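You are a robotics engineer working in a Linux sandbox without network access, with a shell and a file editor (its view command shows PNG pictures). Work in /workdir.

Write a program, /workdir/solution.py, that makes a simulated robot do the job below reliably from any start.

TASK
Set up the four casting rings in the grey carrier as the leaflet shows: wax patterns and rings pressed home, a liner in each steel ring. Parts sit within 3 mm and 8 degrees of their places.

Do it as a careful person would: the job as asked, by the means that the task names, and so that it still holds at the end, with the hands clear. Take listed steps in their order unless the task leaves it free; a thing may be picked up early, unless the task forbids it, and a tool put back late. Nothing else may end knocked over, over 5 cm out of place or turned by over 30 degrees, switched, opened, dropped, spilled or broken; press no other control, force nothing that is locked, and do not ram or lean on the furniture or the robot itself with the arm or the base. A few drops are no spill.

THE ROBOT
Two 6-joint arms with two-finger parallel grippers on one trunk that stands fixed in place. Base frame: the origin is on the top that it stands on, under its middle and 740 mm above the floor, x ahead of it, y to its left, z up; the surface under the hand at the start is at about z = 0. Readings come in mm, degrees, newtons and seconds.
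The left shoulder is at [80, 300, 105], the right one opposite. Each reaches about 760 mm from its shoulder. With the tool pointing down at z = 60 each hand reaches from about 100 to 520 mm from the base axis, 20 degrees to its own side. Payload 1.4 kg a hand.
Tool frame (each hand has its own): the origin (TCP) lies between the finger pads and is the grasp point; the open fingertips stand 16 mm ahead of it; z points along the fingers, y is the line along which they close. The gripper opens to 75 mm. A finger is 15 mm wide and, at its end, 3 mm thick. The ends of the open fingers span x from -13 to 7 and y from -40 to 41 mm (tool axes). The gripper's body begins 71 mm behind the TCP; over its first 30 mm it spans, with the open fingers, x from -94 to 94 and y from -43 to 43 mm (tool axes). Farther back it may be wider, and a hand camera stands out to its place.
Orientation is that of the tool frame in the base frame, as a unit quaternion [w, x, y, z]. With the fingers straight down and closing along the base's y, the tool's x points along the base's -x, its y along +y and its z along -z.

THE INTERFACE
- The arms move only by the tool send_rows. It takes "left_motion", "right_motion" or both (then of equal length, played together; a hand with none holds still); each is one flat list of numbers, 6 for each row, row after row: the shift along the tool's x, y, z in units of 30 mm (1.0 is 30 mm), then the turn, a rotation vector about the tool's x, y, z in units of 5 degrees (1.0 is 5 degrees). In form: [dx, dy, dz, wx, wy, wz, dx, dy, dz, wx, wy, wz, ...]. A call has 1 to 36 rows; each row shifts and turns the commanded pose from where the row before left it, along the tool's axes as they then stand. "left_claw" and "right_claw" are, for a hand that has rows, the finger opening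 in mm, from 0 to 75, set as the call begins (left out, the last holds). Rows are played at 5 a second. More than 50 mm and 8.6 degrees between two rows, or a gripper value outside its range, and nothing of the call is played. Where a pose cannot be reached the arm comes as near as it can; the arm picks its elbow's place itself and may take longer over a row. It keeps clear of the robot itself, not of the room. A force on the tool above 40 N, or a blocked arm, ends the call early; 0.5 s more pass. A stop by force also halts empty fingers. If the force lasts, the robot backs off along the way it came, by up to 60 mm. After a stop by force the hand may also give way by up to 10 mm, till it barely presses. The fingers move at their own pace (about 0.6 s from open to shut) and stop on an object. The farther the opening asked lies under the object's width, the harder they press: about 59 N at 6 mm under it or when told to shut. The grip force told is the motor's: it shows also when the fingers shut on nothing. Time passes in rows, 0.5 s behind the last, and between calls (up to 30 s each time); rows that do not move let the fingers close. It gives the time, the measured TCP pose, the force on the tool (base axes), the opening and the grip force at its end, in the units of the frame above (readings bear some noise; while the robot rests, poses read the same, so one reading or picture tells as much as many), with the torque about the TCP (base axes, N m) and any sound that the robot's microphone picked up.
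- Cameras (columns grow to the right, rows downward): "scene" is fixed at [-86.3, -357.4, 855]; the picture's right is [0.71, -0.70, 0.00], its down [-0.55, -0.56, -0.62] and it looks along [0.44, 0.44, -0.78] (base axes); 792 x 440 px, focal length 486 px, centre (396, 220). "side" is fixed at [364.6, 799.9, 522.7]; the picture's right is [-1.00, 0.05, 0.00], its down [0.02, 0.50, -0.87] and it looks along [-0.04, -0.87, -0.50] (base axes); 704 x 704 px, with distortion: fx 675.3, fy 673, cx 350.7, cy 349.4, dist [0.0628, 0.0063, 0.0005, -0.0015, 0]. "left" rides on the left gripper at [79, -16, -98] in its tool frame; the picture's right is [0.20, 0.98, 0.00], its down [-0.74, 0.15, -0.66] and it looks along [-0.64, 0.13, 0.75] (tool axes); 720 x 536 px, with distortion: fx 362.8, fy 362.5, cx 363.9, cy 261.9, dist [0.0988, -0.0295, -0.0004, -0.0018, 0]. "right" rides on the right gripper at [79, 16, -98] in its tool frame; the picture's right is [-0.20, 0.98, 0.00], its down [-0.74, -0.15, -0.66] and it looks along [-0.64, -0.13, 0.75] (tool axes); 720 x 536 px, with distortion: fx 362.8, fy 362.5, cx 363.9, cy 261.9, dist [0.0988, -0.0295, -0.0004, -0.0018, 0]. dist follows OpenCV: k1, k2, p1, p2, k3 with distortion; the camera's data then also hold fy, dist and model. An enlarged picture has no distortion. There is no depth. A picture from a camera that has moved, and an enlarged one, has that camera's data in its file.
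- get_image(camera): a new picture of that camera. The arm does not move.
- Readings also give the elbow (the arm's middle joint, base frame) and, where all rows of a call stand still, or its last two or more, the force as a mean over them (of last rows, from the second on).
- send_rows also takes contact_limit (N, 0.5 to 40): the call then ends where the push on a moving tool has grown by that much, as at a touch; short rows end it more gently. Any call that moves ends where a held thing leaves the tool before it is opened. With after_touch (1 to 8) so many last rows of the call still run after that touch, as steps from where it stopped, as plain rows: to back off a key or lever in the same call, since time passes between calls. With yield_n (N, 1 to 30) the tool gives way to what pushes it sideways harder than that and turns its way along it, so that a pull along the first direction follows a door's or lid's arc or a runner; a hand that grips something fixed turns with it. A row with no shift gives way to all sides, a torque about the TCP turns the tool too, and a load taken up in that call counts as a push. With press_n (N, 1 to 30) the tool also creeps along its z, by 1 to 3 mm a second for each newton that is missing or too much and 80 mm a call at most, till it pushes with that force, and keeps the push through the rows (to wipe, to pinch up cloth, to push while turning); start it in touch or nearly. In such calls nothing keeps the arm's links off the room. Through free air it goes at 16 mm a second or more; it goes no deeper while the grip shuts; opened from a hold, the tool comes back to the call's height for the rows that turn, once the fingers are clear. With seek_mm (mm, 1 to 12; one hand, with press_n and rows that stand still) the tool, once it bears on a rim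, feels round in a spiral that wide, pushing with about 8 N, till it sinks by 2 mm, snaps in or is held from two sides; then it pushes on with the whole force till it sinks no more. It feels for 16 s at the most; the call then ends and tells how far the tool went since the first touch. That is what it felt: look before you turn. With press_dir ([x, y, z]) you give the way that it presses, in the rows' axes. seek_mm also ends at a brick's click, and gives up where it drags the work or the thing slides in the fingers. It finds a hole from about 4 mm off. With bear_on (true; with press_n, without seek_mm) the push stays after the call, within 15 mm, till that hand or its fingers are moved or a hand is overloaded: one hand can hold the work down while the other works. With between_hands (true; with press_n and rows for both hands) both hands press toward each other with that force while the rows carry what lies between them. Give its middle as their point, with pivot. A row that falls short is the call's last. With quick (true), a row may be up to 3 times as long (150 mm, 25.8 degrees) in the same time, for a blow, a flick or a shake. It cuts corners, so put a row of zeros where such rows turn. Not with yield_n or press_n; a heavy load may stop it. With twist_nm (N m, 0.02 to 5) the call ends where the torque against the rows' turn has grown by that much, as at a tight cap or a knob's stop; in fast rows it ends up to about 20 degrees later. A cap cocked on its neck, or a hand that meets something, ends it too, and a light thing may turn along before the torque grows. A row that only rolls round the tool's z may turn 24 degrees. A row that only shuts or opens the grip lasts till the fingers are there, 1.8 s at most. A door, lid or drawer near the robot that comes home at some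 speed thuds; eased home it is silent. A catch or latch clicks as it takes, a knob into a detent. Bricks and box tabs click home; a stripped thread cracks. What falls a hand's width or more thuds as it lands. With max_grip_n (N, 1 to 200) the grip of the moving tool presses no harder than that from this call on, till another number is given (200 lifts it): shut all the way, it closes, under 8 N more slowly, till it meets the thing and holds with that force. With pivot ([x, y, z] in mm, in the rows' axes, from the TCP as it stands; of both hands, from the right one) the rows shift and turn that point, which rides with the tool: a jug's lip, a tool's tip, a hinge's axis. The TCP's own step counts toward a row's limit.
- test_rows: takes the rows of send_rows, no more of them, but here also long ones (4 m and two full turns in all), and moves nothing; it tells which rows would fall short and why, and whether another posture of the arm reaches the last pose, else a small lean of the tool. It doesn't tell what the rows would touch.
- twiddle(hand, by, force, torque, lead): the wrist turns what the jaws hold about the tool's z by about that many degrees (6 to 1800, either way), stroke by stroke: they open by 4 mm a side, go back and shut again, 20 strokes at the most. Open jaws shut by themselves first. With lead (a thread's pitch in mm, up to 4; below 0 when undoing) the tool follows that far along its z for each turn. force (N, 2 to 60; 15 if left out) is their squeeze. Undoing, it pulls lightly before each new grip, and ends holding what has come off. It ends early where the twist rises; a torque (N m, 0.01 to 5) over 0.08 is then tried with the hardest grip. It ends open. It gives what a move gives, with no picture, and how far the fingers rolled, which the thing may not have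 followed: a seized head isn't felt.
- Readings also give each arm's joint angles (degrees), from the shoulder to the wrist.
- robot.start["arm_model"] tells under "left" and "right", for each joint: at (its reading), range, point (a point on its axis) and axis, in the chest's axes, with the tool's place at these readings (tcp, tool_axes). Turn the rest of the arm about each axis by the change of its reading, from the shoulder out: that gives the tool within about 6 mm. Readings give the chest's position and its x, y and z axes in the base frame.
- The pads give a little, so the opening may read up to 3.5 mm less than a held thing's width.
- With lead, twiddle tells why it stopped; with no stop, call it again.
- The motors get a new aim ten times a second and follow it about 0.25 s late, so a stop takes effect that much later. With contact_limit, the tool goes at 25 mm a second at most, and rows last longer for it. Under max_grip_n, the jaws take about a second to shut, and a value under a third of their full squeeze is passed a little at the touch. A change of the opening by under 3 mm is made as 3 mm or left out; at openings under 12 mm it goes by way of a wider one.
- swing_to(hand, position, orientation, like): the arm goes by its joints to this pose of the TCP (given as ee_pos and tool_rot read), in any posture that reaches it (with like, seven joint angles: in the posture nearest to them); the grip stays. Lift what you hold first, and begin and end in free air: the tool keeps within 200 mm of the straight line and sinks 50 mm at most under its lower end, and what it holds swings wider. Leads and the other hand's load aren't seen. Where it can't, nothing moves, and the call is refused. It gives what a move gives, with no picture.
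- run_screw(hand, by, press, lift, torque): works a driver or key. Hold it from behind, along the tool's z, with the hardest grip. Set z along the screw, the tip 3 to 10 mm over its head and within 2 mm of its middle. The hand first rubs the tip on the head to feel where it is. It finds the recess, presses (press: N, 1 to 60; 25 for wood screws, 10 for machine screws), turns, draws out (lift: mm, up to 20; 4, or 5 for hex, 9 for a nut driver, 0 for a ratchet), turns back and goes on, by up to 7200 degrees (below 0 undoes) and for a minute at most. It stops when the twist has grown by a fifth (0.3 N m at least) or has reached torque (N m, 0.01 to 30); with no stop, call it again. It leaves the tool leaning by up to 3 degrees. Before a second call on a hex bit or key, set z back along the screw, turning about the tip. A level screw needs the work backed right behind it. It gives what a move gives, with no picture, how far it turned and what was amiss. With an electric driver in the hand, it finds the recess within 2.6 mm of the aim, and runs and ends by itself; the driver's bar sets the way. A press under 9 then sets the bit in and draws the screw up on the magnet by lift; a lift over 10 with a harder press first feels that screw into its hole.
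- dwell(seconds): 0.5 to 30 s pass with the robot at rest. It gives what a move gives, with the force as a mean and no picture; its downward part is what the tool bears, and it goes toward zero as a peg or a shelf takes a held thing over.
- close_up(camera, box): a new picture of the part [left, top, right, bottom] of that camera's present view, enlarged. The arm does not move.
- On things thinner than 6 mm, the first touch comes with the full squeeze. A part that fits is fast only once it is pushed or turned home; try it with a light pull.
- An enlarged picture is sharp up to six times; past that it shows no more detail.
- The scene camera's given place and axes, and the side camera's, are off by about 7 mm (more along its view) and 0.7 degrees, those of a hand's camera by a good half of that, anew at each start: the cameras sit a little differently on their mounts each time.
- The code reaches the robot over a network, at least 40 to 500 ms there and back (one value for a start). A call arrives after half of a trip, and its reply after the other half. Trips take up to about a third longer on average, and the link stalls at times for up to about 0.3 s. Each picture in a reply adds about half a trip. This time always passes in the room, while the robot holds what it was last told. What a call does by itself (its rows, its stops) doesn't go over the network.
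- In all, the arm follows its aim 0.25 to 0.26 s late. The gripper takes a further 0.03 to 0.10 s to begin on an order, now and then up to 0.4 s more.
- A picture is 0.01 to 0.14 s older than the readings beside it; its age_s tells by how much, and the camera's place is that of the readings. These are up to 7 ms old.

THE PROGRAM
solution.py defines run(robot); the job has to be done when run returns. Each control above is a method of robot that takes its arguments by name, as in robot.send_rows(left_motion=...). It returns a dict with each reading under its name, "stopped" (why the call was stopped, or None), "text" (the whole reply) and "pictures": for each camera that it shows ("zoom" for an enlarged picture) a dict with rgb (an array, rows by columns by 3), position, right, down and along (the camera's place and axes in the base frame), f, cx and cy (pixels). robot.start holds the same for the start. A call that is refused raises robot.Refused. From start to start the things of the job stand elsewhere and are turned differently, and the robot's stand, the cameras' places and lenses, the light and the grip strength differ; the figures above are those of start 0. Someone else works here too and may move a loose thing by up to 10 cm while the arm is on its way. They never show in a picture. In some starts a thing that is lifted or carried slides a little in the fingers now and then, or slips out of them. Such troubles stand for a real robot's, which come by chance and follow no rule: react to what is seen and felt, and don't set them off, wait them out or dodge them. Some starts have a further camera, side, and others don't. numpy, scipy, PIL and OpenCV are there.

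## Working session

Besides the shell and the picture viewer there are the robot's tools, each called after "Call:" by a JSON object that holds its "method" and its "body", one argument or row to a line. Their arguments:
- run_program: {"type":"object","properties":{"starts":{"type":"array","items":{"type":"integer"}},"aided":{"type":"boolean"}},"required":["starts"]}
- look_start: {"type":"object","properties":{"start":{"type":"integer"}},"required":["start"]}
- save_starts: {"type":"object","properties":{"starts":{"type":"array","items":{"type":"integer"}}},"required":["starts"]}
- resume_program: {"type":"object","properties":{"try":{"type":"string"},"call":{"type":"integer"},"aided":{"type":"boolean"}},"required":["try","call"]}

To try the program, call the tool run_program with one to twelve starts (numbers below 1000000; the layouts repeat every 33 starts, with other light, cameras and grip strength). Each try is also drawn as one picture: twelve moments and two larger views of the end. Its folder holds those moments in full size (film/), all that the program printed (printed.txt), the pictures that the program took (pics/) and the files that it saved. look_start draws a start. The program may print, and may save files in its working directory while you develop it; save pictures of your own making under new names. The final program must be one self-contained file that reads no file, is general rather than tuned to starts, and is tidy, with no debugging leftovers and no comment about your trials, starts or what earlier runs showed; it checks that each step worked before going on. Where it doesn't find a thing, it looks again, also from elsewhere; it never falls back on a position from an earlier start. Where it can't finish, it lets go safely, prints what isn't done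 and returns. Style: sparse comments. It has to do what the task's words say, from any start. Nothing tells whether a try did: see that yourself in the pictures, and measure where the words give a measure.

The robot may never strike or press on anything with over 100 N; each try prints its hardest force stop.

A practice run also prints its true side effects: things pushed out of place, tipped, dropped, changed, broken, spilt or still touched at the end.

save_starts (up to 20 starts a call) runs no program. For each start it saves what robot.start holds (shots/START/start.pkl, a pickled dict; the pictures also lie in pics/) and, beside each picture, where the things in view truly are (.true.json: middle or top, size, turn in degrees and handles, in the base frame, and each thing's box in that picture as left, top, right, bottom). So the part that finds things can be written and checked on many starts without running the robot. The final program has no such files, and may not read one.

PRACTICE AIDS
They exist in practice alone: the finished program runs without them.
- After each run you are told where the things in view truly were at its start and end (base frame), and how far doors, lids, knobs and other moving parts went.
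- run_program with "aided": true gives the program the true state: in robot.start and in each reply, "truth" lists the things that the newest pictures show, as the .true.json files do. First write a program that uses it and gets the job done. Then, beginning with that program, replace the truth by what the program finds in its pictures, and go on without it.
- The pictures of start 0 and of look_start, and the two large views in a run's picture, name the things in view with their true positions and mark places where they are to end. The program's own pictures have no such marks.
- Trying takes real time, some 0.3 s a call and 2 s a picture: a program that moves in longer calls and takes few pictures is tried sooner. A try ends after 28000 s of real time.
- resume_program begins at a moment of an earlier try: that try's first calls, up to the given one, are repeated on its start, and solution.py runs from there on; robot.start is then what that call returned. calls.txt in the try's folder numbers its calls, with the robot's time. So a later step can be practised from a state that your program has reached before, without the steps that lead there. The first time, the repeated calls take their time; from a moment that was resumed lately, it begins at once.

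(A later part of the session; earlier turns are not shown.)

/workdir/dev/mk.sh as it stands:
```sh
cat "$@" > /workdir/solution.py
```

```bash
cd /workdir; cat src/f_job.py src/x_dev.py src/mk.sh
```

```text
# ---------------------------------------------------------------- the job

PAD = np.array([0., 0., 9.])
SPINS = np.arange(0, 360, 10) * DEG
# Heights in a part's own frame at which it is gripped; heights over the table of its seat and of the seat's mouth.
GRIP_HEIGHT = {'base': 15.5, 'pattern': 32, 'ring': 36, 'liner': 48}
SEAT_HEIGHT = {'base': POCKET_FLOOR, 'pattern': POCKET_FLOOR + 6, 'ring': POCKET_FLOOR + 4.7, 'liner': POCKET_FLOOR + 4.7}
MOUTH_HEIGHT = {'base': 14, 'pattern': POCKET_FLOOR + 22, 'ring': POCKET_FLOOR + 17, 'liner': POCKET_FLOOR + 58.7}
GRIP_FORCE = {'base': 3, 'pattern': 14, 'ring': 30, 'liner': 7}
LET_GO_HEIGHT = {'base': 0, 'pattern': 0, 'ring': 0, 'liner': 16}


def opening(part):
    return min(75, 2 * part.shape.radius + 18)


def grasps(part, pose):
    """Tool poses that take a part, the part's pose in the tool for each, and how much each is disliked."""
    tools, poses, costs = [], [], []
    pad = np.array([-3., 0, 12]) if part.kind == 'pattern' else PAD
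    if lean(pose) < 40 * DEG:
        tilts = {'base': (0, 15, 30), 'pattern': (0, 20, 40), 'ring': (0, 15, 30, 45), 'liner': (0, 15, 30)}[part.kind]
        yaws, tilts = grid(SPINS, np.unique(np.outer([-1, 1], tilts))).T
        tools = tool_pose(apply(pose, GRIP_HEIGHT[part.kind] * UP), yaws, tilts * DEG) @ shift(*-pad)
        return tools, inv(tools) @ pose, abs(tilts) / 5
    ends = [pose] if part.kind == 'pattern' else [pose, pose @ shift(z=part.shape.height) @ turn(X, np.pi)]
    for end in ends:
        for way, tilt in itertools.product((1, -1), (0, 15, 30, 34, 38, 42, 46)):
            yaw = np.arctan2(way * end[1, 2], way * end[0, 2])
            tool = tool_pose(apply(end, GRIP_HEIGHT[part.kind] * UP), yaw, way * tilt * DEG) @ shift(*-pad)
            if part.kind == 'pattern':
                tool[2, 3] -= (apply(tool, FINGER[:, [0, 0, 1]] * [1, 0, 1])[:, 2] - FINGER[:, 2]).min()
            tools, poses, costs = tools + [tool], poses + [inv(tool) @ end], costs + [0]
    return np.array(tools), np.array(poses), np.array(costs)


class Job(World):
    def part(self, kind, pocket):
        return next(p for p in self.parts if (p.kind, p.pocket) == (kind, pocket))

    def holder(self, part):
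        """The thing that a part goes into."""
        return self.carrier if part.kind == 'base' else self.part('ring' if part.kind == 'liner' else 'base', part.pocket)

    def seat(self, part):
        place = apply(self.carrier.pose, (*POCKETS[part.pocket], 0)) if part.kind == 'base' else \
            apply(self.holder(part).pose, self.holder(part).shape.height * UP)
        return shift(*place[:2], SEAT_HEIGHT[part.kind])

    def ease(self, arm, tools, width, ignore, rises=(0, 25, 55)):
        """The room that an arm has while it comes down to each tool pose; below zero where it can't."""
        q = np.array([arm.joints_for(shift(z=rise) @ tools) for rise in rises])
        ease = np.minimum((arm.slack(q).min(0) / DEG - 3) * 2, 15)
        for poses in q:
            if (ease > 0).any():
                ease[ease > 0] = np.minimum(ease[ease > 0], self.room(arm, poses[ease > 0], width, ignore, False, True))
        return np.where(ease > 0, ease, -99)

    def fitting(self, arm, part, in_hand):
        """The best tool pose for setting a held part into its seat, and the room there."""
        tools = shift(z=LET_GO_HEIGHT[part.kind]) @ self.seat(part) @ turn(Z, SPINS) @ inv(in_hand)
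        ease = self.ease(arm, tools, 2 * part.shape.radius + 10, [part, self.holder(part)], (0, 30, 70))
        ease = ease + abs(np.nan_to_num(arm.joints_for(tools)[:, 4])) * -2
        return tools[ease.argmax()], ease.max()

    def plan(self, part):
        """The arm and the grasp for a part, and a place on the table to bring it to first, if need be."""
        known = {}

        def fitting_ease(arm, in_hand):
            key = arm.name, *np.round(in_hand[:3, 2] * 20), *np.round(inv(in_hand)[2, 3:])
            if key not in known:
                known[key] = self.fitting(arm, part, in_hand)[1] if in_hand[2, 2] < -.45 else -99
            return known[key]

        def direct(pose):
            tools, holds, costs = grasps(part, pose)
            options = []
            for arm in self.arms:
                ease = np.array([fitting_ease(arm, hold) for hold in holds], float)
                if (ease > 0).any():
                    ease[ease > 0] = np.minimum(ease[ease > 0], self.ease(arm, tools[ease > 0], opening(part), [part]))
                k = (ease - costs).argmax()
                options.append((ease[k] - costs[k], ease[k], arm, tools[k]))
            return max(options, key=lambda option: option[0])

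        worth, ease, arm, tool = direct(part.pose)
        best = (worth + 6 if ease > 2.5 else -50, arm, tool, None)
        if best[0] < 11:
            tools, holds, costs = grasps(part, part.pose)
            takes = [(arm, self.ease(arm, tools, opening(part), [part])) for arm in self.arms]
            for move in self.free_moves(part):
                worth = direct(move @ part.pose)[0]
                for arm, ease in takes:
                    k = np.flatnonzero((ease > 1) & (np.minimum(ease - costs, worth) > best[0]))
                    if len(k):
                        both = np.minimum(ease[k], self.ease(arm, move @ tools[k], opening(part), [part])) - costs[k]
                        if min(both.max(), worth) > best[0]:
                            best = (min(both.max(), worth), arm, tools[k[both.argmax()]], move)
        note('plan', part.name, 'worth %.1f' % best[0], best[1].name, 'tilt %.0f' % (lean(best[2] @ DOWN) / DEG), best[3] is not None)
        if best[0] <= -50:
            raise Setback('no way to take it')
        return best[1:]

    def free_moves(self, part):
        """Moves in the table's plane that bring a part to a free place."""
        places = np.c_[rng.uniform([170, -200], [440, 330], (1500, 2)), np.zeros(1500)]
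        places[:, 1] += max(0, self.carrier.pose[1, 3] - 250)
        things = [self.carrier, self.clutter] + self.leaflets + self.loose([part])
        room = np.min([np.minimum(thing.distance(places + 10 * UP), thing.distance(places + 30 * UP)) for thing in things], 0)
        places = places[(room > part.shape.radius + 22) & self.clutter.on_table(places)][:160]
        return shift(*places.T) @ turn(Z, rng.uniform(0, 2 * np.pi, len(places))) @ shift(*-part.centre[:2])

    def inspect(self, part):
        """Measures a part on the table from two sides."""
        arm = min(self.arms, key=lambda arm: length(arm.shoulder[:3, 3] - part.centre))
        self.park(self.other(arm))
        q, eyes = self.viewpoints(arm, part.centre, 25)
        if not len(q):
            raise Setback('it cannot be seen')
        rays, views = unit(eyes - part.centre), []
        first = (rays[:, 2] - length(eyes - part.centre) / 500 - length(q - arm.q) / 15).argmax()
        second = (length(np.cross(rays, rays[first])) + .6 * rays[:, 2] - length(q - q[first]) / 12).argmax()
        for k in (first, second):
            self.travel(arm, q[k], 0)
            views.append(self.look(arm, part.centre, 32 if part.kind == 'pattern' else 52))
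        tilt = .25 if part.kind == 'pattern' else .02
        pose, share = measure(views, part, part.pose, shift(*part.centre), np.array([4, 4, 2, tilt, tilt, .2]), finest=1.)
        show('inspect', views, part, pose, share)
        if share < .5:
            raise Setback('not there')
        part.pose = pose

    def pick(self, arm, part, tool):
        self.park(self.other(arm))
        self.travel(arm, arm.joints_for(shift(z=55) @ tool), opening(part))
        view = self.look(arm, part.centre, 32 if part.kind == 'pattern' else 52)
        pose, share = measure([view], part, part.pose, shift(*part.centre), np.array([2, 2, .7, .01, .01, .03]))
        show('pregrasp', [view], part, pose, share)
        if share < .45:
            raise Setback('not there')
        tool = shift(*(apply(pose, part.middle) - part.centre) * [1, 1, part.kind != 'pattern']) @ tool
        part.pose = pose
        ok = arm.line_up(tool, PAD, 7, 1.)
        rest = arm.lower(PAD, apply(tool, PAD)[2])
        note('grasp miss', ok, untwist(inv(tool) @ arm.tool) * [1, 1, 1, 57, 57, 57], rest)
        arm.grip(0, 2 if part.soft else GRIP_FORCE[part.kind])
        arm.play([arm.aim], hold=2)
        note('width', arm.width, 2 * part.shape.radius)
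        arm.held, arm.in_hand = part, inv(arm.tool) @ part.pose
        arm.in_hand[1, 3] -= apply(arm.in_hand, GRIP_HEIGHT[part.kind] * UP)[1]
        arm.glide(shift(z=55) @ arm.tool)
        self.feel(arm, [self.look(arm, apply(arm.tool @ arm.in_hand, part.middle), 45)], 1.)

    def feel(self, arm, views, doubt):
        """Measures the held part in the hand."""
        part, tool = arm.held, arm.tool
        if part.soft:
            across = np.r_[arm.in_hand[1, :2], 0, 0]
            part.squash = np.eye(4) - np.outer(across, across) * max(0, 1 - (arm.width + 1.3) / 2 / part.shape.radius)
        spread = np.array([2, 1, 2, .03, .1, .03]) * doubt
        if part.kind == 'pattern':
            spread[[1, 3, 5]] *= (2, 5, 5)
        pose, share = measure(views, part, tool @ arm.in_hand, tool @ shift(*PAD), spread, self.loose())
        show('in hand', views, part, pose, share, untwist(inv(tool @ shift(*PAD)) @ pose @ inv(arm.in_hand) @ shift(*PAD)) * [1, 1, 1, 57, 57, 57])
        if share < .4:
            raise Setback('lost it')
        arm.in_hand, part.pose = inv(tool) @ pose, pose

    def anchored(self, arm, part, point):
        """A picture of a point whose camera is set right by the thing that the part goes into."""
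        view, holder = self.look(arm, point, 62 if part.kind == 'base' else 48), self.holder(part)
        screens = [p for p in [self.carrier] + self.parts if p.pose is not None and p is not holder]
        pose, share = fit([view], holder.shape, holder.pose, shift(*point), [2, 2, 2, .003, .003, .003],
                          (3.5, 2, 1.2, .7, .4), 1., screens)
        show('anchor', [view], holder, pose, share, apply(pose @ inv(holder.pose), point) - point, screens=screens)
        if share < .4:
            raise Setback('its place has moved')
        view.robot_depth()
        view.offset = apply(pose @ inv(holder.pose), point) - point
        view.pose = shift(*-view.offset) @ view.pose
        return view

    def call_witness(self, arm, point, size):
        """Brings the other hand's camera to where it sees a point from the side. Tells whether it is there."""
        other = self.other(arm)
        q, eyes = self.viewpoints(other, point, 14)
        if not len(q):
            return False
        own = unit(point - (arm.tool @ arm.lens_pose())[:3, 3])
        rays = unit(point - eyes)
        worth = length(np.cross(rays, own)) - length(point - eyes) / 700 - 1.5 * abs(rays[:, 2] + .55)
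        for rise in (-25, 70):
            pose = arm.joints_for(shift(z=rise) @ arm.tool)
            worth[~(self.apart(other.balls(q, 0), arm, pose) > 25)] = -9
        steps = np.linspace(point + 35 * unit(eyes - point), point + 160 * unit(eyes - point), 15)
        for thing in self.loose():
            worth -= (thing.distance(steps).min(0) < 6) * .5
        hand = np.vstack([place_balls(arm.tool, finger_balls(FINGER_FILLING, arm.width)), arm.balls(arm.q, arm.width, False)])
        foot = point + grid([-1, 0, 1], [-1, 0, 1], [0, 1]) * [size, size, 18]
        worth -= [2 * blocked(eye, foot, hand + [0, 0, 0, 2]).mean() for eye in eyes]
        if worth.max() < -8:
            return False
        self.travel(other, q[worth.argmax()], 0)
        note('witness', eyes[worth.argmax()] - point, worth.max())
        return True

    def sight(self, arms, part, point):
        """Measures the held part against its place. Gives the shift from the arm's reckoning to the pictures'."""
        arm = arms[0]
        part.pose = arm.tool @ arm.in_hand
        views = [self.anchored(each, part, point) for each in arms]
        tool = shift(*-views[0].offset) @ arm.tool
        spread = np.array([1.5, 1.5, 1.5, .02, .04, .02])
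        pose, share = measure(views, part, tool @ arm.in_hand, tool @ shift(*PAD), spread, self.loose())
        show('sight', views, part, pose, share, untwist(inv(tool @ shift(*PAD)) @ pose @ inv(arm.in_hand) @ shift(*PAD)) * [1, 1, 1, 57, 57, 57], screens=self.loose())
        if share < .4:
            raise Setback('lost it')
        arm.in_hand, part.pose = inv(tool) @ pose, pose
        return views[0].offset

    def upright(self, arm, place):
        """The tool pose nearest to the present one that holds the part upright at a place."""
        axis = (arm.tool @ arm.in_hand)[:3, 2]
        tool = twist(np.r_[0, 0, 0, unit(np.cross(axis, UP)) * np.arccos(min(axis[2], 1))]) @ arm.tool
        return shift(*place - (tool @ arm.in_hand)[:3, 3]) @ tool

    def insert(self, arm, part):
        tool, ease = self.fitting(arm, part, arm.in_hand)
        note('fitting', ease, 'tilt %.0f' % (lean(tool @ DOWN) / DEG))
        if ease < 1:
            raise Setback('no room for the hand')
        seat = self.seat(part)[:3, 3]
        mouth = np.r_[seat[:2], MOUTH_HEIGHT[part.kind]]
        over = max(mouth[2] + 22, 68 * (part.kind == 'ring'))
        self.travel(arm, arm.joints_for(shift(z=over - (tool @ arm.in_hand)[2, 3]) @ tool))
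        offset = self.sight([arm], part, mouth + 15 * UP)
        arm.glide(arm.hover(self.upright(arm, mouth + offset), arm.in_hand[:3, 3], 6))
        arms = [arm] + [self.other(arm)] * (part.kind != 'base' and self.call_witness(arm, mouth, .8 * part.shape.radius))
        tolerance = .45 if part.kind in ('base', 'liner') else .7
        for _ in range(5):
            offset = self.sight(arms, part, mouth + 5 * UP)
            tip, goal = arm.in_hand[:3, 3], self.upright(arm, mouth + offset)
            note('off hover', untwist(inv(arm.hover(goal, tip, 5) @ arm.in_hand) @ arm.tool @ arm.in_hand) * [1, 1, 1, 57, 57, 57])
            if arm.line_up(goal, tip, 5, tolerance + .15, tries=0) and lean(part.pose) < 3 * DEG:
                break
            note('line up', arm.line_up(goal, tip, 5, tolerance))
        rest = arm.lower(tip, mouth[2] + offset[2] - 5)
        note('lowered', rest, apply(arm.tool, tip) - offset - mouth)
        if rest > 2.5:
            raise Setback('it does not go in')
        if part.kind in ('liner', 'base'):
            arm.glide(self.upright(arm, seat + offset + LET_GO_HEIGHT[part.kind] * UP), step=6)
        else:
            for depth in (7, 9, 11):
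                rest = arm.lower(tip, mouth[2] + offset[2] - depth)
                note('lowered', depth, rest, apply(arm.tool, tip) - offset - mouth)
                self.sight(arms, part, mouth + 5 * UP)
                note('   seen at', part.pose[:3, 3] - mouth, lean(part.pose) / DEG)
                if rest > 1 or part.pose[2, 3] - mouth[2] > 2 - depth:
                    break
        part.pose = shift(*-offset) @ arm.tool @ arm.in_hand
        self.let_go(arm)
        self.review(arms, part)
        part.placed = True

    def review(self, arms, part):
        """Measures a part that stands in its place."""
        seat = self.seat(part)[:3, 3]
        views = [self.anchored(arm, part, np.r_[seat[:2], MOUTH_HEIGHT[part.kind] + 12]) for arm in arms]
        screens = self.loose([part]) + [self.carrier]
        pivot = shift(*seat[:2], MOUTH_HEIGHT[part.kind] - 4)
        pose, share = measure(views, part, part.pose, pivot, np.array([.7, .7, 3, .05, .05, .001]), screens)
        show('review', views, part, pose, share, pose[:3, 3] - seat, lean(pose) / DEG, screens=screens)
        part.pose = pose
        return views[0].offset

    def press_home(self, part):
        """Presses a pattern down by its head with shut fingers, a ring by its rim with a fingertip on either side."""
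        width = 0 if part.kind == 'pattern' else part.shape.solids[0, :2].sum() - 3
        yaws, tilts = grid(SPINS, [0, -12, 12, -25, 25]).T
        tips = np.c_[1 - 4.5 * np.sign(tilts), 0 * tilts, 16 + 0 * tilts]
        top = apply(part.pose, part.shape.height * UP)
        tools = tool_pose(top, yaws, tilts * DEG) @ shift(*-tips.T)
        options = [(worth[k], k, arm) for arm in self.arms
                   for worth in [self.ease(arm, tools, width, [part], (-8, 25)) - abs(tilts) / 3
                                 - 2 * abs(np.nan_to_num(arm.joints_for(tools)[:, 5]))]
                   for k in [worth.argmax()]]
        worth, k, arm = max(options, key=lambda option: option[0])
        note('press plan', worth, arm.name, tilts[k])
        self.park(self.other(arm))
        self.travel(arm, arm.joints_for(shift(z=22) @ tools[k]), width)
        arms = [arm] + [self.other(arm)] * self.call_witness(arm, top - 20 * UP, .8 * part.shape.radius)
        offset = self.review(arms, part)
        goal = shift(*apply(part.pose, part.shape.height * UP) + offset - top) @ tools[k]
        note('line up', arm.line_up(goal, tips[k], 4, .6))
        note('touch', arm.lower(tips[k], apply(goal, tips[k])[2] - 1), apply(arm.tool, tips[k]) - apply(goal, tips[k]))
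        for force in (3, 6, 10, 15, 20, 26, 32):
            z = apply(arm.tool, tips[k])[2] - apply(goal, tips[k])[2]
            arm.press(shift(z=z - 1.5) @ goal, tips[k], force)
            note('pressed', force, apply(arm.tool, tips[k]) - apply(goal, tips[k]))
            self.review(arms, part)
        arm.glide(shift(z=40) @ arm.tool)
        self.review(arms, part)

    def let_go(self, arm):
        arm.grip(min(75, arm.width + 11), 200)
        arm.held.squash, arm.held = np.eye(4), None
        arm.glide(shift(z=60) @ arm.tool)

    def set_down(self, arm, part, pose):
        """Lays the held part on the table."""
        tool = pose @ inv(arm.in_hand)
        self.travel(arm, arm.joints_for(shift(z=55) @ tool))
        arm.glide(shift(z=5) @ tool)
        note('set down', arm.lower(PAD, apply(tool, PAD)[2] - .5))
        part.pose = shift(z=tool[2, 3] - arm.tool[2, 3]) @ arm.tool @ arm.in_hand
        self.let_go(arm)

    def install(self, part):
        for _ in range(4):
            self.inspect(part)
            arm, tool, move = self.plan(part)
            lying = part.pose
            if move is not None and _ == 3:
                break
            tools, holds, _ = grasps(part, part.pose)
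            part.pose = tool @ holds[abs(tools - tool).sum((1, 2)).argmin()]
            self.pick(arm, part, tool)
            if move is None:
                self.insert(arm, part)
                if part.kind in ('pattern', 'ring'):
                    self.press_home(part)
                return
            self.set_down(arm, part, move @ tool @ arm.in_hand)


import os, pickle, time
np.set_printoptions(precision=1, suppress=True, linewidth=170)
SAVE = True
LOG = dict(n=0, file=None, robot=None, part='')


def note(*a):
    with open('log.txt', 'a') as f:
        print('[%d]' % LOG['robot'].calls, *[round(float(x), 2) if isinstance(x, (float, np.floating)) else x for x in a], file=f)


def show(tag, views, part, pose, share, *extra, screens=()):
    LOG['n'] += 1
    ims = []
    for v in views:
        im = (255 * (v.rgb / 255.) ** .7).astype(np.uint8).copy()
        T = pose @ getattr(part, 'squash', np.eye(4))
        pts, _ = visible_outline(v, part.shape, T, 2., screens)
        for p in v.project(apply(T, pts)):
            cv2.circle(im, (int(round(p[0])), int(round(p[1]))), 1, (255, 0, 255), -1)
        cv2.putText(im, '%d %s %.2f' % (LOG['n'], tag, share), (8, 28), 0, .9, (255, 255, 255), 2)
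        ims.append(cv2.resize(im, (720, 540)))
    cv2.imwrite('v%03d.jpg' % LOG['n'], np.hstack(ims)[..., ::-1])
    if SAVE:
        pickle.dump(dict(views=[{k: (v.name if k == 'arm' else v) for k, v in v.__dict__.items() if k != 'cache'} for v in views], pose=pose, name=getattr(part, 'name', 'carrier'),
                     screens=[(p.name, p.pose) for p in screens], extra=extra, squash=getattr(part, 'squash', None)), open('v%03d.pkl' % LOG['n'], 'wb'))
    note('#%d' % LOG['n'], tag, 'share %.2f' % share, *extra)


class Proxy:
    def __init__(self, robot, calls=0):
        self.r, self.calls, self.start, self.Refused = robot, calls, robot.start, robot.Refused

    def __getattr__(self, name):
        if name.startswith('__') or name == 'r':
        def call(**k):
            self.calls += 1
            reply = getattr(self.r, name)(**k)
            if name != 'close_up':
                text = reply['text']
                odd = [l for l in text.split('\n') if any(w in l for w in ('sound', 'click', 'thud', 'crack', 'hear'))]
                if reply['stopped'] or odd:
                    note('!!', name, reply['stopped'], odd)
                self.last = reply
            return reply
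        return call


def freeze(o):
    if isinstance(o, (Part, Carrier, Leaflet, Clutter, Arm)):
        return {k: v for k, v in o.__dict__.items() if k in ('pose', 'placed', 'errors', 'cast', 'lag_precision', 'lag_evidence', 'aim', 'q', 'width', 'lens', 'in_hand', 'height', 'ground', 'table', 'bare')}


def checkpoint(w):
    d = dict(parts=[freeze(p) for p in w.parts], carrier=freeze(w.carrier), leaflets=[freeze(l) for l in w.leaflets],
             clutter=freeze(w.clutter), arms=[freeze(a) for a in w.arms], calls=w.robot.calls, start={k: v for k, v in w.robot.start.items() if k != 'pictures'})
    pickle.dump(d, open('ck%d.pkl' % w.robot.calls, 'wb'))


def restore(path, robot):
    d = pickle.load(open(path, 'rb'))
    robot.start = dict(d['start'], pictures={n: a['lens'] for n, a in zip(('left', 'right'), d['arms'])})
    robot.calls = d['calls']
    w = Job(robot)
    for o, s in zip(w.parts + w.arms, d['parts'] + d['arms']):
        o.__dict__.update(s)
    w.carrier, w.leaflets = Carrier(d['carrier']['pose']), [Leaflet(l['pose']) for l in d['leaflets']]
    w.clutter = Clutter.__new__(Clutter)
    w.clutter.__dict__.update(d['clutter'])
    w.clutter.explain([])
    return w


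def run(robot):
    import traceback
    robot = LOG['robot'] = Proxy(robot)
    t0 = time.time()
    if RESUME:
        w = restore(RESUME, robot)
    else:
        w = Job(robot)
        w.map_table()
    for k, part in enumerate(w.parts):
        if part.placed or k not in ONLY:
            continue
        checkpoint(w)
        note('=====', part.name, 't=%.0f' % (time.time() - t0))
        try:
            w.install(part)
        except Exception:
            note(traceback.format_exc())
            print(part.name, traceback.format_exc()[-300:])
            break
    checkpoint(w)
# usage: mk.sh [resume checkpoint] [python expr of part indices]
cd /workdir/src; (cat [a-w]_*.py x_dev.py; echo; echo "RESUME='$1'"; echo "ONLY=${2:-range(14)}") > /workdir/solution.py
```

```bash
cd /workdir; cat src/c_view.py src/d_shapes.py
```

```text
# ---------------------------------------------------------------- pictures

TABLE_CHROMA = np.array([-.23, -.09])


class View:
    """An undistorted picture from a hand camera, whole or enlarged around a point."""

    def __init__(self, arm, others, point=None, half=None):
        self.arm, self.q, self.strain, self.width = arm, arm.q.copy(), arm.aim - arm.q, arm.width
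        self.others = others
        self.pose = arm.tool @ arm.lens_pose()
        picture = arm.robot.close_up(camera=arm.name, box=self.box(point, half))['pictures']['zoom']
        self.rgb, self.f, self.centre = picture['rgb'], picture['f'], np.array([picture['cx'], picture['cy']])
        self.cache = {}

    def box(self, point, half):
        lens = self.arm.lens
        size = np.array(lens['rgb'].shape[1::-1])
        if point is None:
            return [0, 0, *size.tolist()]
        p = apply(inv(self.pose), point)
        ray = p[:2] / p[2]
        r2 = min(ray @ ray, 1.5)
        middle = ray * (1 + lens['dist'][0] * r2 + lens['dist'][1] * r2 ** 2) * lens['f'] + [lens['cx'], lens['cy']]
        extent = size * np.clip(2 * half * lens['f'] / p[2] / size[1], 1 / 6, 1)
        corner = np.clip(middle - extent / 2, 0, size - extent)
        return [int(v) for v in (*corner, *(corner + extent))]

    def update(self):
        self.pose = self.arm.tool_at(self.q, self.strain) @ self.arm.lens_pose()

    @property
    def eye(self):
        return self.pose[:3, 3]

    def project(self, points):
        p = (points - self.eye) @ self.pose[:3, :3]
        return p[..., :2] / np.maximum(p[..., 2:], 1e-3) * self.f + self.centre

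    def rays(self, pixels):
        xy = (np.asarray(pixels, float) - self.centre) / self.f
        return np.concatenate([xy, np.ones_like(xy[..., :1])], -1) @ self.pose[:3, :3].T

    def on_plane(self, pixels, z):
        rays = self.rays(pixels)
        return self.eye + rays * (z - self.eye[2]) / np.minimum(rays[..., 2:], -1e-3)

    def sample(self, image, pixels):
        size = np.array(self.rgb.shape[1::-1])
        x, y = np.moveaxis(np.clip((pixels + .5) * image.shape[1] / size[0], 0,
                                   np.array(image.shape[1::-1]) - 1).astype(int), -1, 0)
        return image[y, x]

    def cached(self, key, make):
        if key not in self.cache:
            self.cache[key] = make()
        return self.cache[key]

    def robot_depth(self):
        """For each pixel, the distance from which on the robot hides things."""
        def make():
            height, width = self.rgb.shape[:2]
            rays = unit(self.rays(grid(np.arange(1.5, height, 4), np.arange(1.5, width, 4))[:, ::-1]))
            hand = np.vstack([finger_balls(np.vstack([FINGER_FILLING, FINGER[12:]]), self.width), BODY])
            hand = place_balls(self.pose @ inv(self.arm.lens_pose()), hand)
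            image = hits(self.eye, rays, np.vstack([hand, self.others]) * [1, 1, 1, 1.12] + [0, 0, 0, .8])
            image = image.reshape(-1, len(np.arange(1.5, width, 4)))
            image[[0, -1]] = image[:, [0, -1]] = 0
            return image
        return self.cached('depth', make)

    def shows(self, points):
        return self.sample(self.robot_depth(), self.project(points)) > length(points - self.eye)

    def chroma(self):
        """Log ratios of red and blue to green."""
        level = np.log(cv2.GaussianBlur(self.rgb.astype(np.float32), (0, 0), .8) + 3)
        return level[..., ::2] - level[..., 1:2]

    def colour(self, name):
        def make():
            u, v = np.moveaxis(self.chroma() - self.arm.cast, -1, 0)
            lit = self.rgb.max(-1) > 22
            table = np.hypot(u - TABLE_CHROMA[0], v - TABLE_CHROMA[1]) < .085
            return lit & {'red': (u > .42) & (v > -.4), 'yellow': (v < -.42) & (u > -.15) & (u < .45),
                          'green': (u < -.42) & (v < -.19), 'blue': (u < -.17) & (v > .2), 'table': table,
                          'grey': ~table & (np.hypot(u, v) < .3)}[name]
        return self.cached(name, make)

    def edges(self, blur):
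        """Edge direction (as a doubled angle) and saturated strength, at a scale in pixels."""
        scale = max(1, 2 ** int(round(np.log2(blur / 1.3))))

        def make():
            small = cv2.resize(self.rgb, None, fx=1 / scale, fy=1 / scale, interpolation=cv2.INTER_AREA)
            level = np.log(cv2.GaussianBlur(small.astype(np.float32), (0, 0), 1.1) + 20)
            gy, gx = np.gradient(level, axis=(0, 1))
            xx, xy, yy = (gx * gx).sum(-1), (gx * gy).sum(-1), (gy * gy).sum(-1)
            return np.stack([xx - yy, 2 * xy], -1) / (xx + yy + .035 ** 2)[..., None]
        return self.cached(scale, make)

    def normals(self, points, tangents):
        pixels = self.project(points)
        return pixels, unit(self.project(points + .1 * tangents) - pixels)[..., ::-1] * [1, -1]

    def agreement(self, points, tangents, slack):
        """From -1 to 1, whether an edge runs along each tangent within about slack mm."""
        pixels, n = self.normals(points, tangents)
        field = self.sample(self.edges(slack * self.f / length(points.reshape(-1, 3).mean(0) - self.eye)), pixels)
        along = field[..., 0] * (n[..., 0] ** 2 - n[..., 1] ** 2) + field[..., 1] * 2 * n[..., 0] * n[..., 1]
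        return along * self.shows(points)

    def nearest_edges(self, pixels, normals, window):
        """Along each normal, the offset to the best edge within a window, and whether there is one."""
        blur = np.clip(window / 4, .6, 3)
        t = np.arange(-np.ceil(window + 2 * blur), np.ceil(window + 2 * blur) + .1, .5)
        image = self.cached('float', lambda: self.rgb.astype(np.float32))
        along = normals[:, ::-1] * [1, -1]
        profile = 0
        for aside in (-1.5, 0, 1.5):
            at = (pixels[:, None] + aside * along[:, None] + t[:, None] * normals[:, None]).astype(np.float32)
            profile = profile + cv2.remap(image, at, None, cv2.INTER_LINEAR, borderMode=cv2.BORDER_REPLICATE) / 3
        slope = length(ndimage.gaussian_filter1d(profile, 2 * blur, axis=1, order=1)) * 2
        slope /= profile.mean((1, 2))[:, None] + 30
        a, b, c = slope[:, :-2], slope[:, 1:-1], slope[:, 2:]
        worth = np.sqrt(b) * (b > a) * (b >= c) * (b > .018) * np.maximum(1 - (t[1:-1] / window) ** 2, 0)
        rows, k = np.arange(len(pixels)), worth.argmax(1)
        a, b, c = a[rows, k], b[rows, k], c[rows, k]
        return t[k + 1] + .25 * (a - c) / np.minimum(a - 2 * b + c, -1e-9), worth[rows, k] > 0


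def look_poses(arm, point, distances, count, tilts=(-45, 30)):
    """Random joint angles from which the camera sees a point above its fingers."""
    T = tool_pose(np.zeros(3), rng.uniform(-np.pi, np.pi, count), rng.uniform(*tilts, count) * DEG,
                  rng.uniform(-20, 20, count) * DEG)
    camera = T @ arm.lens_pose()
    ray = unit(np.c_[rng.uniform(-.5, .5, count), rng.uniform(-.45, -.25, count), np.ones(count)])
    ray = (camera[:, :3, :3] @ ray[..., None])[..., 0]
    T[:, :3, 3] = point - ray * rng.uniform(*distances, (count, 1)) - camera[:, :3, 3]
    q = arm.joints_for(T)
    return q[arm.slack(q) > 4 * DEG]


def hits(eye, rays, balls):
    """How far each ray goes before it passes through a ball."""
    along = np.float32(rays) @ np.float32(balls[:, :3] - eye).T
    least = np.sqrt(np.maximum(length(balls[:, :3] - eye) ** 2 - balls[:, 3] ** 2, 400), dtype=np.float32)
    return np.where(along > least, along, np.float32(1e6)).min(-1)


def blocked(eye, points, balls):
    return hits(eye, unit(points - eye), balls) < length(points - eye)


# ---------------------------------------------------------------- shapes and how they are fitted to pictures

class Shape:
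    """Edges and solids of a thing in its own frame, whose z axis points up once it is in place."""

    def __init__(self, circles=(), walls=(), spheres=(), lines=(), solids=()):
        self.circles, self.walls, self.spheres, self.lines = circles, walls, spheres, lines
        self.solids = np.array(solids, float).reshape(-1, 4)
        if len(solids):
            self.radius, self.height = self.solids[:, 1].max(), self.solids[:, 3].max()
            r = min(self.radius, self.height / 2)
            self.balls = np.array([(0, 0, z, self.radius + .25 * r) for z in (r, self.height - r)])

    def contains(self, points, grow):
        r, z = length(points[..., :2])[..., None], points[..., 2:]
        inner, outer, bottom, top = self.solids.T
        return ((r > inner - grow) & (r < outer + grow) & (z > bottom - grow) & (z < top + grow)).any(-1)

    def outline(self, eye, spacing):
        """Points and tangents of the edges that can be seen from an eye."""
        points, tangents, lines = [], [], list(self.lines)
        rounds = [(np.array([x, y, z]), r, np.eye(3)) for x, y, z, r in self.circles]
        for z, r in self.spheres:
            a = unit(np.cross(eye - z * UP, UP))
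            rounds.append((z * UP, r, np.array([a, np.cross(unit(eye - z * UP), a)])))
        for centre, r, axes in rounds:
            count = max(16, int(2 * np.pi * r / spacing))
            angle = np.arange(count)[:, None] * 2 * np.pi / count
            points.append(centre + r * (np.cos(angle) * axes[0] + np.sin(angle) * axes[1]))
            tangents.append(np.cos(angle) * axes[1] - np.sin(angle) * axes[0])
        for r0, z0, r1, z1 in self.walls:
            cosine = (r0 + (r1 - r0) * (eye[2] - z0) / (z1 - z0)) / length(eye[:2])
            for s in (-1, 1) * int(abs(cosine) < 1):
                angle = np.arctan2(eye[1], eye[0]) + s * np.arccos(cosine)
                out = np.array([np.cos(angle), np.sin(angle), 0])
                lines.append((r0 * out + z0 * UP, r1 * out + z1 * UP))
        for a, b in lines:
            span = np.subtract(b, a)
            count = max(8, int(length(span) / spacing))
            points.append(a + span * (np.arange(count)[:, None] + .5) / count)
            tangents.append(np.tile(unit(span), (count, 1)))
        points, tangents = np.vstack(points), np.vstack(tangents)
        rays = points[:, None] + unit(eye - points)[:, None] * np.arange(.5, 70, .5)[:, None]
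        seen = ~self.contains(rays, -.1).any(-1)
        return points[seen], tangents[seen]


def visible_outline(view, shape, T, spacing, screens=()):
    points, tangents = shape.outline(apply(inv(T), view.eye), spacing)
    world = apply(T, points)
    seen = view.shows(world) & (world[:, 2] > -4)
    for thing in screens:
        seen[seen] = ~thing.hides(view.eye, world[seen])
    return points[seen], tangents[seen]


def fit(views, shape, T, pivot, spread, windows, spacing=2., screens=()):
    """Pulls a shape's outline onto the nearest edges. Gives its pose and the share of the outline that matches."""
    start, x, spread = T, np.zeros(6), np.asarray(spread, float)
    for window in windows:
        T, matches, total = nudged(start, x, pivot), [], 0
        for view in views:
            points, tangents = visible_outline(view, shape, T, spacing, screens)
            if len(points) < 8:
                continue
            reach = max(window * view.f / length(T[:3, 3] - view.eye), 1.8)
            pixels, normals = view.normals(apply(T, points), tangents @ T[:3, :3].T)
            offset, found = view.nearest_edges(pixels, normals, reach)
            matches.append((view, points[found], pixels[found] + offset[found, None] * normals[found],
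                            normals[found] * 3.5 / reach))
            total += len(points)
        if sum(len(m[1]) for m in matches) < 8:
            return start, 0.

        def misses(x):
            T = nudged(start, x, pivot)
            return np.concatenate([((view.project(apply(T, points)) - edges) * normals).sum(-1)
                                   for view, points, edges, normals in matches])

        for _ in range(4):
            miss = misses(x)
            J = np.array([misses(x + step) - miss for step in np.diag(spread) * 1e-3]).T * 1e3
            weighted = J.T * .25 / (1 + miss ** 2)
            x = x - spread * np.linalg.solve(weighted @ J + np.eye(6), weighted @ miss + x / spread)
    return nudged(start, x, pivot), (abs(misses(x)) < 1.5).sum() / total


COLOURS = ('red', 'green', 'yellow', 'blue')
POCKETS = dict(zip(COLOURS, [(-37, -35), (37, -35), (-37, 35), (37, 35)]))
DISC_RADII = dict(zip(COLOURS, (12.92, 15.92, 18.43, 20.9)))
BASE_RADII = dict(zip(COLOURS, (21.5, 24.5, 27, 29.5)))
POCKET_FLOOR = 8.4
DISCS = Shape(circles=[(*POCKETS[c], POCKET_FLOOR, DISC_RADII[c]) for c in COLOURS])


def find_discs(view):
    """The carrier's pose by its four coloured discs, as this view alone gives it, or None."""
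    blobs, clear = {}, cv2.resize(view.robot_depth(), view.rgb.shape[1::-1], interpolation=cv2.INTER_NEAREST) > 1e5
    for c in COLOURS:
        _, _, stats, centres = cv2.connectedComponentsWithStats(np.uint8(view.colour(c) & clear))
        places = view.on_plane(centres[1:], POCKET_FLOOR)
        depth = (places - view.eye) @ view.pose[:3, 2]
        area = stats[1:, 4] * (depth / view.f) ** 2 * depth / (view.eye[2] - POCKET_FLOOR)
        sized = abs(np.log(np.maximum(area, 1) / (np.pi * DISC_RADII[c] ** 2))) < .75
        blobs[c] = list(centres[1:][sized])
    model = np.array([(*POCKETS[c], POCKET_FLOOR) for c in COLOURS])
    for pixels in itertools.islice(itertools.product(*blobs.values()), 2000):
        places = view.on_plane(np.array(pixels), POCKET_FLOOR)
        a, b = (model[:, :2] @ [1, 1j]), (places - places.mean(0))[:, :2] @ [1, 1j]
        ratio = b @ a.conj() / (a @ a.conj())
        if abs(b - ratio * a).max() > 9 or abs(abs(ratio) - 1) > .25:
            continue
        start = shift(*places.mean(0)[:2]) @ turn(Z, np.angle(ratio))
        spread = np.array([30, 30, 30, .1, .1, .1])
        x = least_squares(lambda x: np.r_[(view.project(apply(start @ twist(x * spread), model)) - pixels).ravel(), x],
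                          np.zeros(6)).x
        T, share = fit([view], DISCS, start @ twist(x * spread), start, spread, (3, 2, 1.2, .6))
        if share > .8 and lean(T) < 15 * DEG:
            return T
    return None


def calibrate(arms, sightings):
    """Finds both arms' errors and the carrier's place from (view, carrier as the camera saw it) pairs."""
    guess = sightings[0][0].pose @ sightings[0][1]
    guess = shift(*guess[:2, 3]) @ turn(Z, np.arctan2(guess[1, 0], guess[0, 0]))
    groups = [[s for s in sightings if s[0].arm is arm] for arm in arms]
    size = len(ERROR_MEAN)

    def unpack(x):
        return ERROR_MEAN + x[3:].reshape(2, size) * ERROR_SPREAD, guess @ shift(*x[:2] * 10) @ turn(Z, x[2] * DEG)

    def misses(x):
        errors, carrier = unpack(x)
        out = []
        for arm, e, group in zip(arms, errors, groups):
            if group:
                q, strain, seen = (np.array(a) for a in zip(*[(v.q, v.strain, T) for v, T in group]))
                miss = untwist(inv(carrier) @ arm.tool_at(q, strain, e) @ arm.lens_pose(e) @ seen)
                far = np.maximum(length(seen[:, :3, 3]) / 250, 1)[:, None]
                out.append(miss / (np.array([.4, .4, .4, .15 * DEG, .15 * DEG, .12 * DEG]) * far ** 1.5))
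        return np.vstack(out)

    x, weights = np.zeros(3 + 2 * size), 1.
    for softness in (30, 10, 4, 3, 3):
        x = least_squares(lambda x: np.r_[(misses(x) * weights).ravel(), x[3:]], x, max_nfev=4).x
        weights = 1 / np.sqrt(1 + (length(misses(x))[:, None] / softness) ** 2 / 2)
    errors, carrier = unpack(x)
    for arm, e in zip(arms, errors):
        arm.errors = e
    return carrier, length(misses(x))
```

```bash
cd /workdir; cat src/d_things.py
```

```text
# ---------------------------------------------------------------- the things on the table

def tube(radius, wall, height):
    return Shape(circles=[(0, 0, z, r) for r in (radius, radius - wall) for z in (height, 0)],
                 walls=[(radius, 0, radius, height)], solids=[(radius - wall, radius, 0, height)])


def sprue_base(radius):
    return Shape(circles=[(0, 0, 17, radius), (0, 0, 22, 5.6), (0, 0, 0, radius), (0, 0, 17, radius - 2.5),
                          (0, 0, 22, 3.55)], walls=[(radius, 0, radius, 17), (11, 4.7, 5.6, 22)],
                 solids=[(radius - 2.5, radius, 0, 17), (0, radius, 0, 4.7), (0, 5.6, 0, 22), (0, 8, 0, 14)])


def wax_pattern(head):
    shape = Shape(circles=[(0, 0, .2, 1.2)], walls=[(2, 1.5, 2, 17)], spheres=[(21.2, 3.9)],
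                  solids=[(0, 1.2, .2, 2), (0, 2, 1.5, 19), (0, 3.3, 19, 24), (0, head, 29, 36)])
    shape.balls = np.array([(0, 0, 2, 2), (0, 0, 10, 2), (0, 0, 21, 4), (0, 0, 31, .8 * head)])
    return shape


class Part:
    def __init__(self, kind, pocket, name, colour, shape, rests):
        """rests lists the poses in which the part can lie on the table, with its middle over the origin."""
        self.kind, self.pocket, self.name, self.colour, self.shape = kind, pocket, name, colour, shape
        self.rests, self.pose, self.placed = rests, None, False
        self.soft = kind != 'pattern' and 'steel' not in name
        self.middle, self.squash = shape.height / 2 * UP, np.eye(4)

    @property
    def centre(self):
        return apply(self.pose, self.middle)

    def distance(self, points):
        p = apply(inv(self.pose), points.reshape(-1, 3)).reshape(points.shape)
        if self.kind == 'pattern':
            return (length(p[..., None, :] - self.shape.balls[:, :3]) - self.shape.balls[:, 3]).min(-1)
        height = 18 if self.kind == 'base' else self.shape.height
        return slab_distance(length(p[..., :2]) - self.shape.radius, abs(p[..., 2] - height / 2) - height / 2)

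    def hides(self, eye, points):
        rays = unit(eye - points)
        along = ((self.centre - points) * rays).sum(-1)
        hidden = length(points + np.maximum(along, 0)[:, None] * rays - self.centre) < 42
        steps = np.maximum(along[hidden, None] + np.arange(-40, 40, 1.2), 1.5)
        marched = apply(inv(self.pose), (points[hidden, None] + rays[hidden, None] * steps[..., None]).reshape(-1, 3))
        hidden[hidden] = self.shape.contains(marched, .4).reshape(steps.shape).any(-1)
        return hidden


class Carrier:
    name = 'carrier'
    shape = Shape(circles=DISCS.circles + [(*POCKETS[c], 14, BASE_RADII[c] + .75) for c in COLOURS],
                  lines=[((75 * s, -60, 14), (75 * s, 60, 14)) for s in (-1, 1)]
                  + [((-62, 73 * s, 14), (62, 73 * s, 14)) for s in (-1, 1)])

    def __init__(self, pose):
        self.pose = pose

    def distance(self, points):
        p = apply(inv(self.pose), points.reshape(-1, 3)).reshape(points.shape)
        return slab_distance(abs(p[..., 0]) - 75, abs(p[..., 1]) - 73, p[..., 2] - 14)

    def hides(self, eye, points):
        return self.distance(points) < 1


def slab_distance(*gaps):
    gaps = np.stack(gaps, -1)
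    return length(np.maximum(gaps, 0)) + np.minimum(gaps.max(-1), 0)


def parts_list():
    """The parts in the order of the leaflet's steps."""
    def lying(height, tilt, middle):
        return shift(z=height) @ turn(Y, tilt * DEG) @ shift(z=-middle)

    parts = [Part('base', c, c + ' sprue base', c, sprue_base(BASE_RADII[c]), [np.eye(4)]) for c in COLOURS]
    parts += [Part('pattern', c, c + ' wax pattern', c, wax_pattern(head),
                   [lying(1.7 + 18 * np.cos(tilt * DEG), tilt, 18)])
              for c, head, tilt in zip(COLOURS, (5, 10, 12, 13), (87, 87, 77, 72))]
    for kind, pocket, name, colour, radius, wall, height in [
            ('ring', 'red', 'small steel ring', 'grey', 17, 1.5, 54),
            ('ring', 'green', 'green silicone ring', 'green', 20, 2.9, 54),
            ('ring', 'yellow', 'yellow silicone ring', 'yellow', 22.5, 2.9, 54),
            ('ring', 'blue', 'large steel ring', 'grey', 25, 1.5, 54),
            ('liner', 'red', 'small ring liner', 'grey', 14.7, 1.5, 50),
            ('liner', 'blue', 'large ring liner', 'grey', 22.7, 1.5, 50)]:
        parts.append(Part(kind, pocket, name, colour, tube(radius, wall, height),
                          [np.eye(4), lying(radius, 90, height / 2)]))
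    return parts


def mean_over_views(views, points, judge):
    """The mean of judge(view, selection) over the views that show each point."""
    total, count = np.zeros(len(points)), np.zeros(len(points))
    for view in views:
        weight = view.shows(points) * np.clip(2.4 - length(points - view.eye) / 250, 0, 1)
        if weight.any():
            total[weight > 0] += weight[weight > 0] * judge(view, weight > 0)
            count += weight
    return total / (count + .7)


def colour_score(views, colour, points):
    return mean_over_views(views, points, lambda view, k: view.sample(view.colour(colour), view.project(points[k])))


def likeness(views, part, T, slack):
    """How well the pictures agree with a part at each of many poses that may be slack mm off."""
    def sides(view, k, z, aside):
        across = unit(np.cross(T[k, :3, 2], T[k, :3, 3] - view.eye))
        return apply(T[k], z[:, None] * UP) + aside[:, None] * across[:, None]

    def rims(view, k):
        angle = np.arange(12)[:, None] * np.pi / 6
        out, along = np.c_[np.cos(angle), np.sin(angle), 0 * angle], np.c_[-np.sin(angle), np.cos(angle), 0 * angle]
        r, _, _, top = part.shape.walls[0]
        points = apply(T[k], np.vstack([r * out + z * UP for _, _, z, r in part.shape.circles[:2]]))
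        points = np.hstack([points, sides(view, k, *grid(np.array([.2, .5, .8]) * top, [-r, r]).T)])
        tangents = np.vstack([along, along, [UP] * 6]) @ np.swapaxes(T[k, :3, :3], 1, 2)
        return view.agreement(points, tangents, slack).mean(-1)

    def stem(view, k):
        z, aside, worth = np.array([(2, 0, 2), (6, 0, 1), (10, 0, 1), (14, 0, 1), (18, 0, 1), (21, 2, 1), (21, -2, 1),
                                    (26, 0, 1), (-3.5, 0, -2)]
                                   + [(z, aside, -1.2) for z in (1, 7, 13) for aside in (-4.5, 4.5)]).T
        return view.sample(view.colour(part.colour), view.project(sides(view, k, z, aside))) @ worth / 9

    return mean_over_views(views, apply(T, part.middle / 2), stem if part.kind == 'pattern' else rims)


def support(views, shape, T, slack, screens=()):
    """How strongly the pictures show a shape's outline, from 0 to 1."""
    found = [view.agreement(apply(T, points), tangents @ T[:3, :3].T, slack)
             for view in views for points, tangents in [visible_outline(view, shape, T, 2., screens)] if len(points)]
    return np.concatenate([np.zeros(25), *found]).mean()


def candidates(views, part, places, count):
    """The likeliest resting poses of a part over some places on the table, each with a score."""
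    found = []
    for rest in part.rests:
        upright = lean(rest) == 0
        probe = apply(rest, part.middle) + (UP * 8 if part.kind == 'base' else 0)
        kept = places if upright and part.colour == 'grey' else \
            places[colour_score(views, part.colour, places + probe) > (.5 if part.colour == 'grey' else .3)]
        yaws = np.arange(0, 1 if upright else 360 if part.kind == 'pattern' else 180, 9) * DEG
        poses = (shift(*kept.T)[:, None] @ turn(Z, yaws) @ rest).reshape(-1, 4, 4)
        scores, centres = likeness(views, part, poses, 2), apply(poses, part.middle)
        for _ in range(count):
            if not (scores > .12).any():
                break
            score, T, centre = scores.max(), poses[scores.argmax()], centres[scores.argmax()]
            scores[length(centres - centre) < 15] = 0
            if part.kind != 'pattern':
                near = sorted((v for v in views if v.shows(centre)), key=lambda view: length(view.eye - centre))[:7]
                T = fit(near, part.shape, T, shift(*centre), [4, 4, 1, .02, .02, .15], (4, 3, 2, 1.5), 3.)[0]
                score = support(near, part.shape, T, 1)
            found.append((score, T))
    return sorted(found, key=lambda pair: -pair[0])


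def measure(views, part, T, pivot, spread, screens=(), finest=.4):
    """Searches around a pose, then fits. Gives the part's pose and the share of its outline that matches."""
    x, T = np.zeros(6), T @ part.squash
    for scale in (1, .6, .3):
        trials = x + rng.normal(size=(1200, 6)) * scale
        scores = likeness(views, part, nudged(T, trials * spread, pivot), 2.5 * scale) - .008 * (trials ** 2).sum(-1)
        x = trials[np.argsort(-scores)[:8]].mean(0)
    fits = [fit(views, part.shape, start, pivot, spread, np.geomspace(2, finest, 4), 1., screens)
            for start in (T, nudged(T, x * spread, pivot))]
    T, share = max(fits, key=lambda pair: pair[1])
    return T @ inv(part.squash), share


class Leaflet:
    WIDTH, HEIGHT, LEAN = 420, 265, .53

    def __init__(self, pose):
        self.pose = pose

    def distance(self, points):
        x, y, z = np.moveaxis(apply(inv(self.pose), points.reshape(-1, 3)).reshape(points.shape), -1, 0)
        return slab_distance((self.LEAN * z - x) / np.hypot(1, self.LEAN), abs(y) - self.WIDTH / 2, z - self.HEIGHT) - 3


def emptiness(views, points):
    """For each point, how many pictures show bare table through it, and how many show it at all."""
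    empty, seen = np.zeros((2, len(points)))
    for view in views:
        near = np.flatnonzero(abs(points - view.eye)[:, :2].max(-1) < 520)
        pixels = view.project(points[near])
        shown = view.sample(view.robot_depth(), pixels) > 1e5
        table = cv2.erode(view.colour('table').astype(np.uint8), np.ones((3, 3))) > 0
        empty[near] += shown & view.sample(table, pixels)
        seen[near] += shown
    return empty, seen


def find_leaflets(views):
    xs, ys = np.arange(350, 750, 2.), np.arange(-950, 1050, 2.)
    empty, seen = emptiness(views, grid(xs, ys, [0.]))
    covered = (np.clip(1 - 6 * empty / (seen + .1), -1, 1) * (seen > 0)).reshape(len(xs), -1)
    half = Leaflet.WIDTH / 2
    inside = np.vstack([grid([3, 30], np.linspace(3 - half, half - 3, 12), [0]),
                        grid([10, 20, 40], [3 - half, half - 3], [0])])
    outside = np.vstack([grid([-3, -8], np.linspace(-half, half, 12), [0]),
                         grid([10, 20, 40], [-3 - half, half + 3], [0])])
    x, y, yaw = grid(np.arange(420, 620, 3), np.arange(-700, 750, 4), np.arange(-15, 16) * DEG).T
    T, scores = shift(x, y) @ turn(Z, yaw), 0
    for point, sign in [(p, 1) for p in inside] + [(p, -1) for p in outside]:
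        p = apply(T, point)
        scores = scores + sign * ndimage.map_coordinates(covered, [(p[:, 0] - xs[0]) / 2, (p[:, 1] - ys[0]) / 2], order=0)
    leaflets = []
    while scores.max() > 15:
        k = scores.argmax()
        leaflets.append(Leaflet(T[k]))
        scores[abs(y - y[k]) < Leaflet.WIDTH] = 0
    return leaflets


class Clutter:
    """Whatever else stands on the table: the space that no picture shows to be empty."""
    STEP, CORNER = 5., np.array([-60., -520., 2.])

    def __init__(self, views):
        shape = (146, 270, 22)
        points = self.CORNER + self.STEP * grid(*map(np.arange, shape))
        empty, seen = (a.reshape(shape) for a in emptiness(views, points))
        solid, points = empty < np.clip(.25 * seen, .5, 3.5), points.reshape(*shape, 3)
        solid[..., 3:] = np.logical_and.accumulate(solid[..., 3:], -1)
        self.ground, self.bare = points[..., 0, :] * [1, 1, 0], ~solid[..., 0]
        self.table = ndimage.binary_closing(np.pad(self.bare, 10), iterations=9)[10:-10, 10:-10]
        crowded = (self.ground[..., 1] < -100) & (self.ground[..., 0] > 130)
        self.height = (solid * points[..., 2]).max(-1) * (self.table | crowded)
        self.height = np.where(self.ground[..., 0] < 130, np.minimum(self.height, 5), self.height)
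        self.explain([])

    def explain(self, things):
        """Takes known things off the map."""
        for thing in things:
            margin = 18 if isinstance(thing, Leaflet) else 8
            self.height *= np.minimum(*(thing.distance(self.ground + z * UP) for z in (4, 15))) > margin
        blobs = ndimage.label(ndimage.binary_opening(self.height > 0, np.ones((3, 3))))[0]
        large = (blobs > 0) & (np.bincount(blobs.ravel())[blobs] > 30)
        self.height = ndimage.grey_opening(self.height, (2, 2)) * ndimage.binary_dilation(large)
        self.field = ndimage.distance_transform_edt(np.arange(40) * self.STEP > self.height[..., None] - 1) * self.STEP

    def cells(self, points):
        return np.moveaxis((points - self.CORNER) / self.STEP, -1, 0)

    def on_table(self, points):
        return ndimage.map_coordinates(self.table, self.cells(points)[:2], order=0)

    def distance(self, points):
        return ndimage.map_coordinates(self.field, self.cells(points), order=1, mode='nearest') - self.STEP / 2
```

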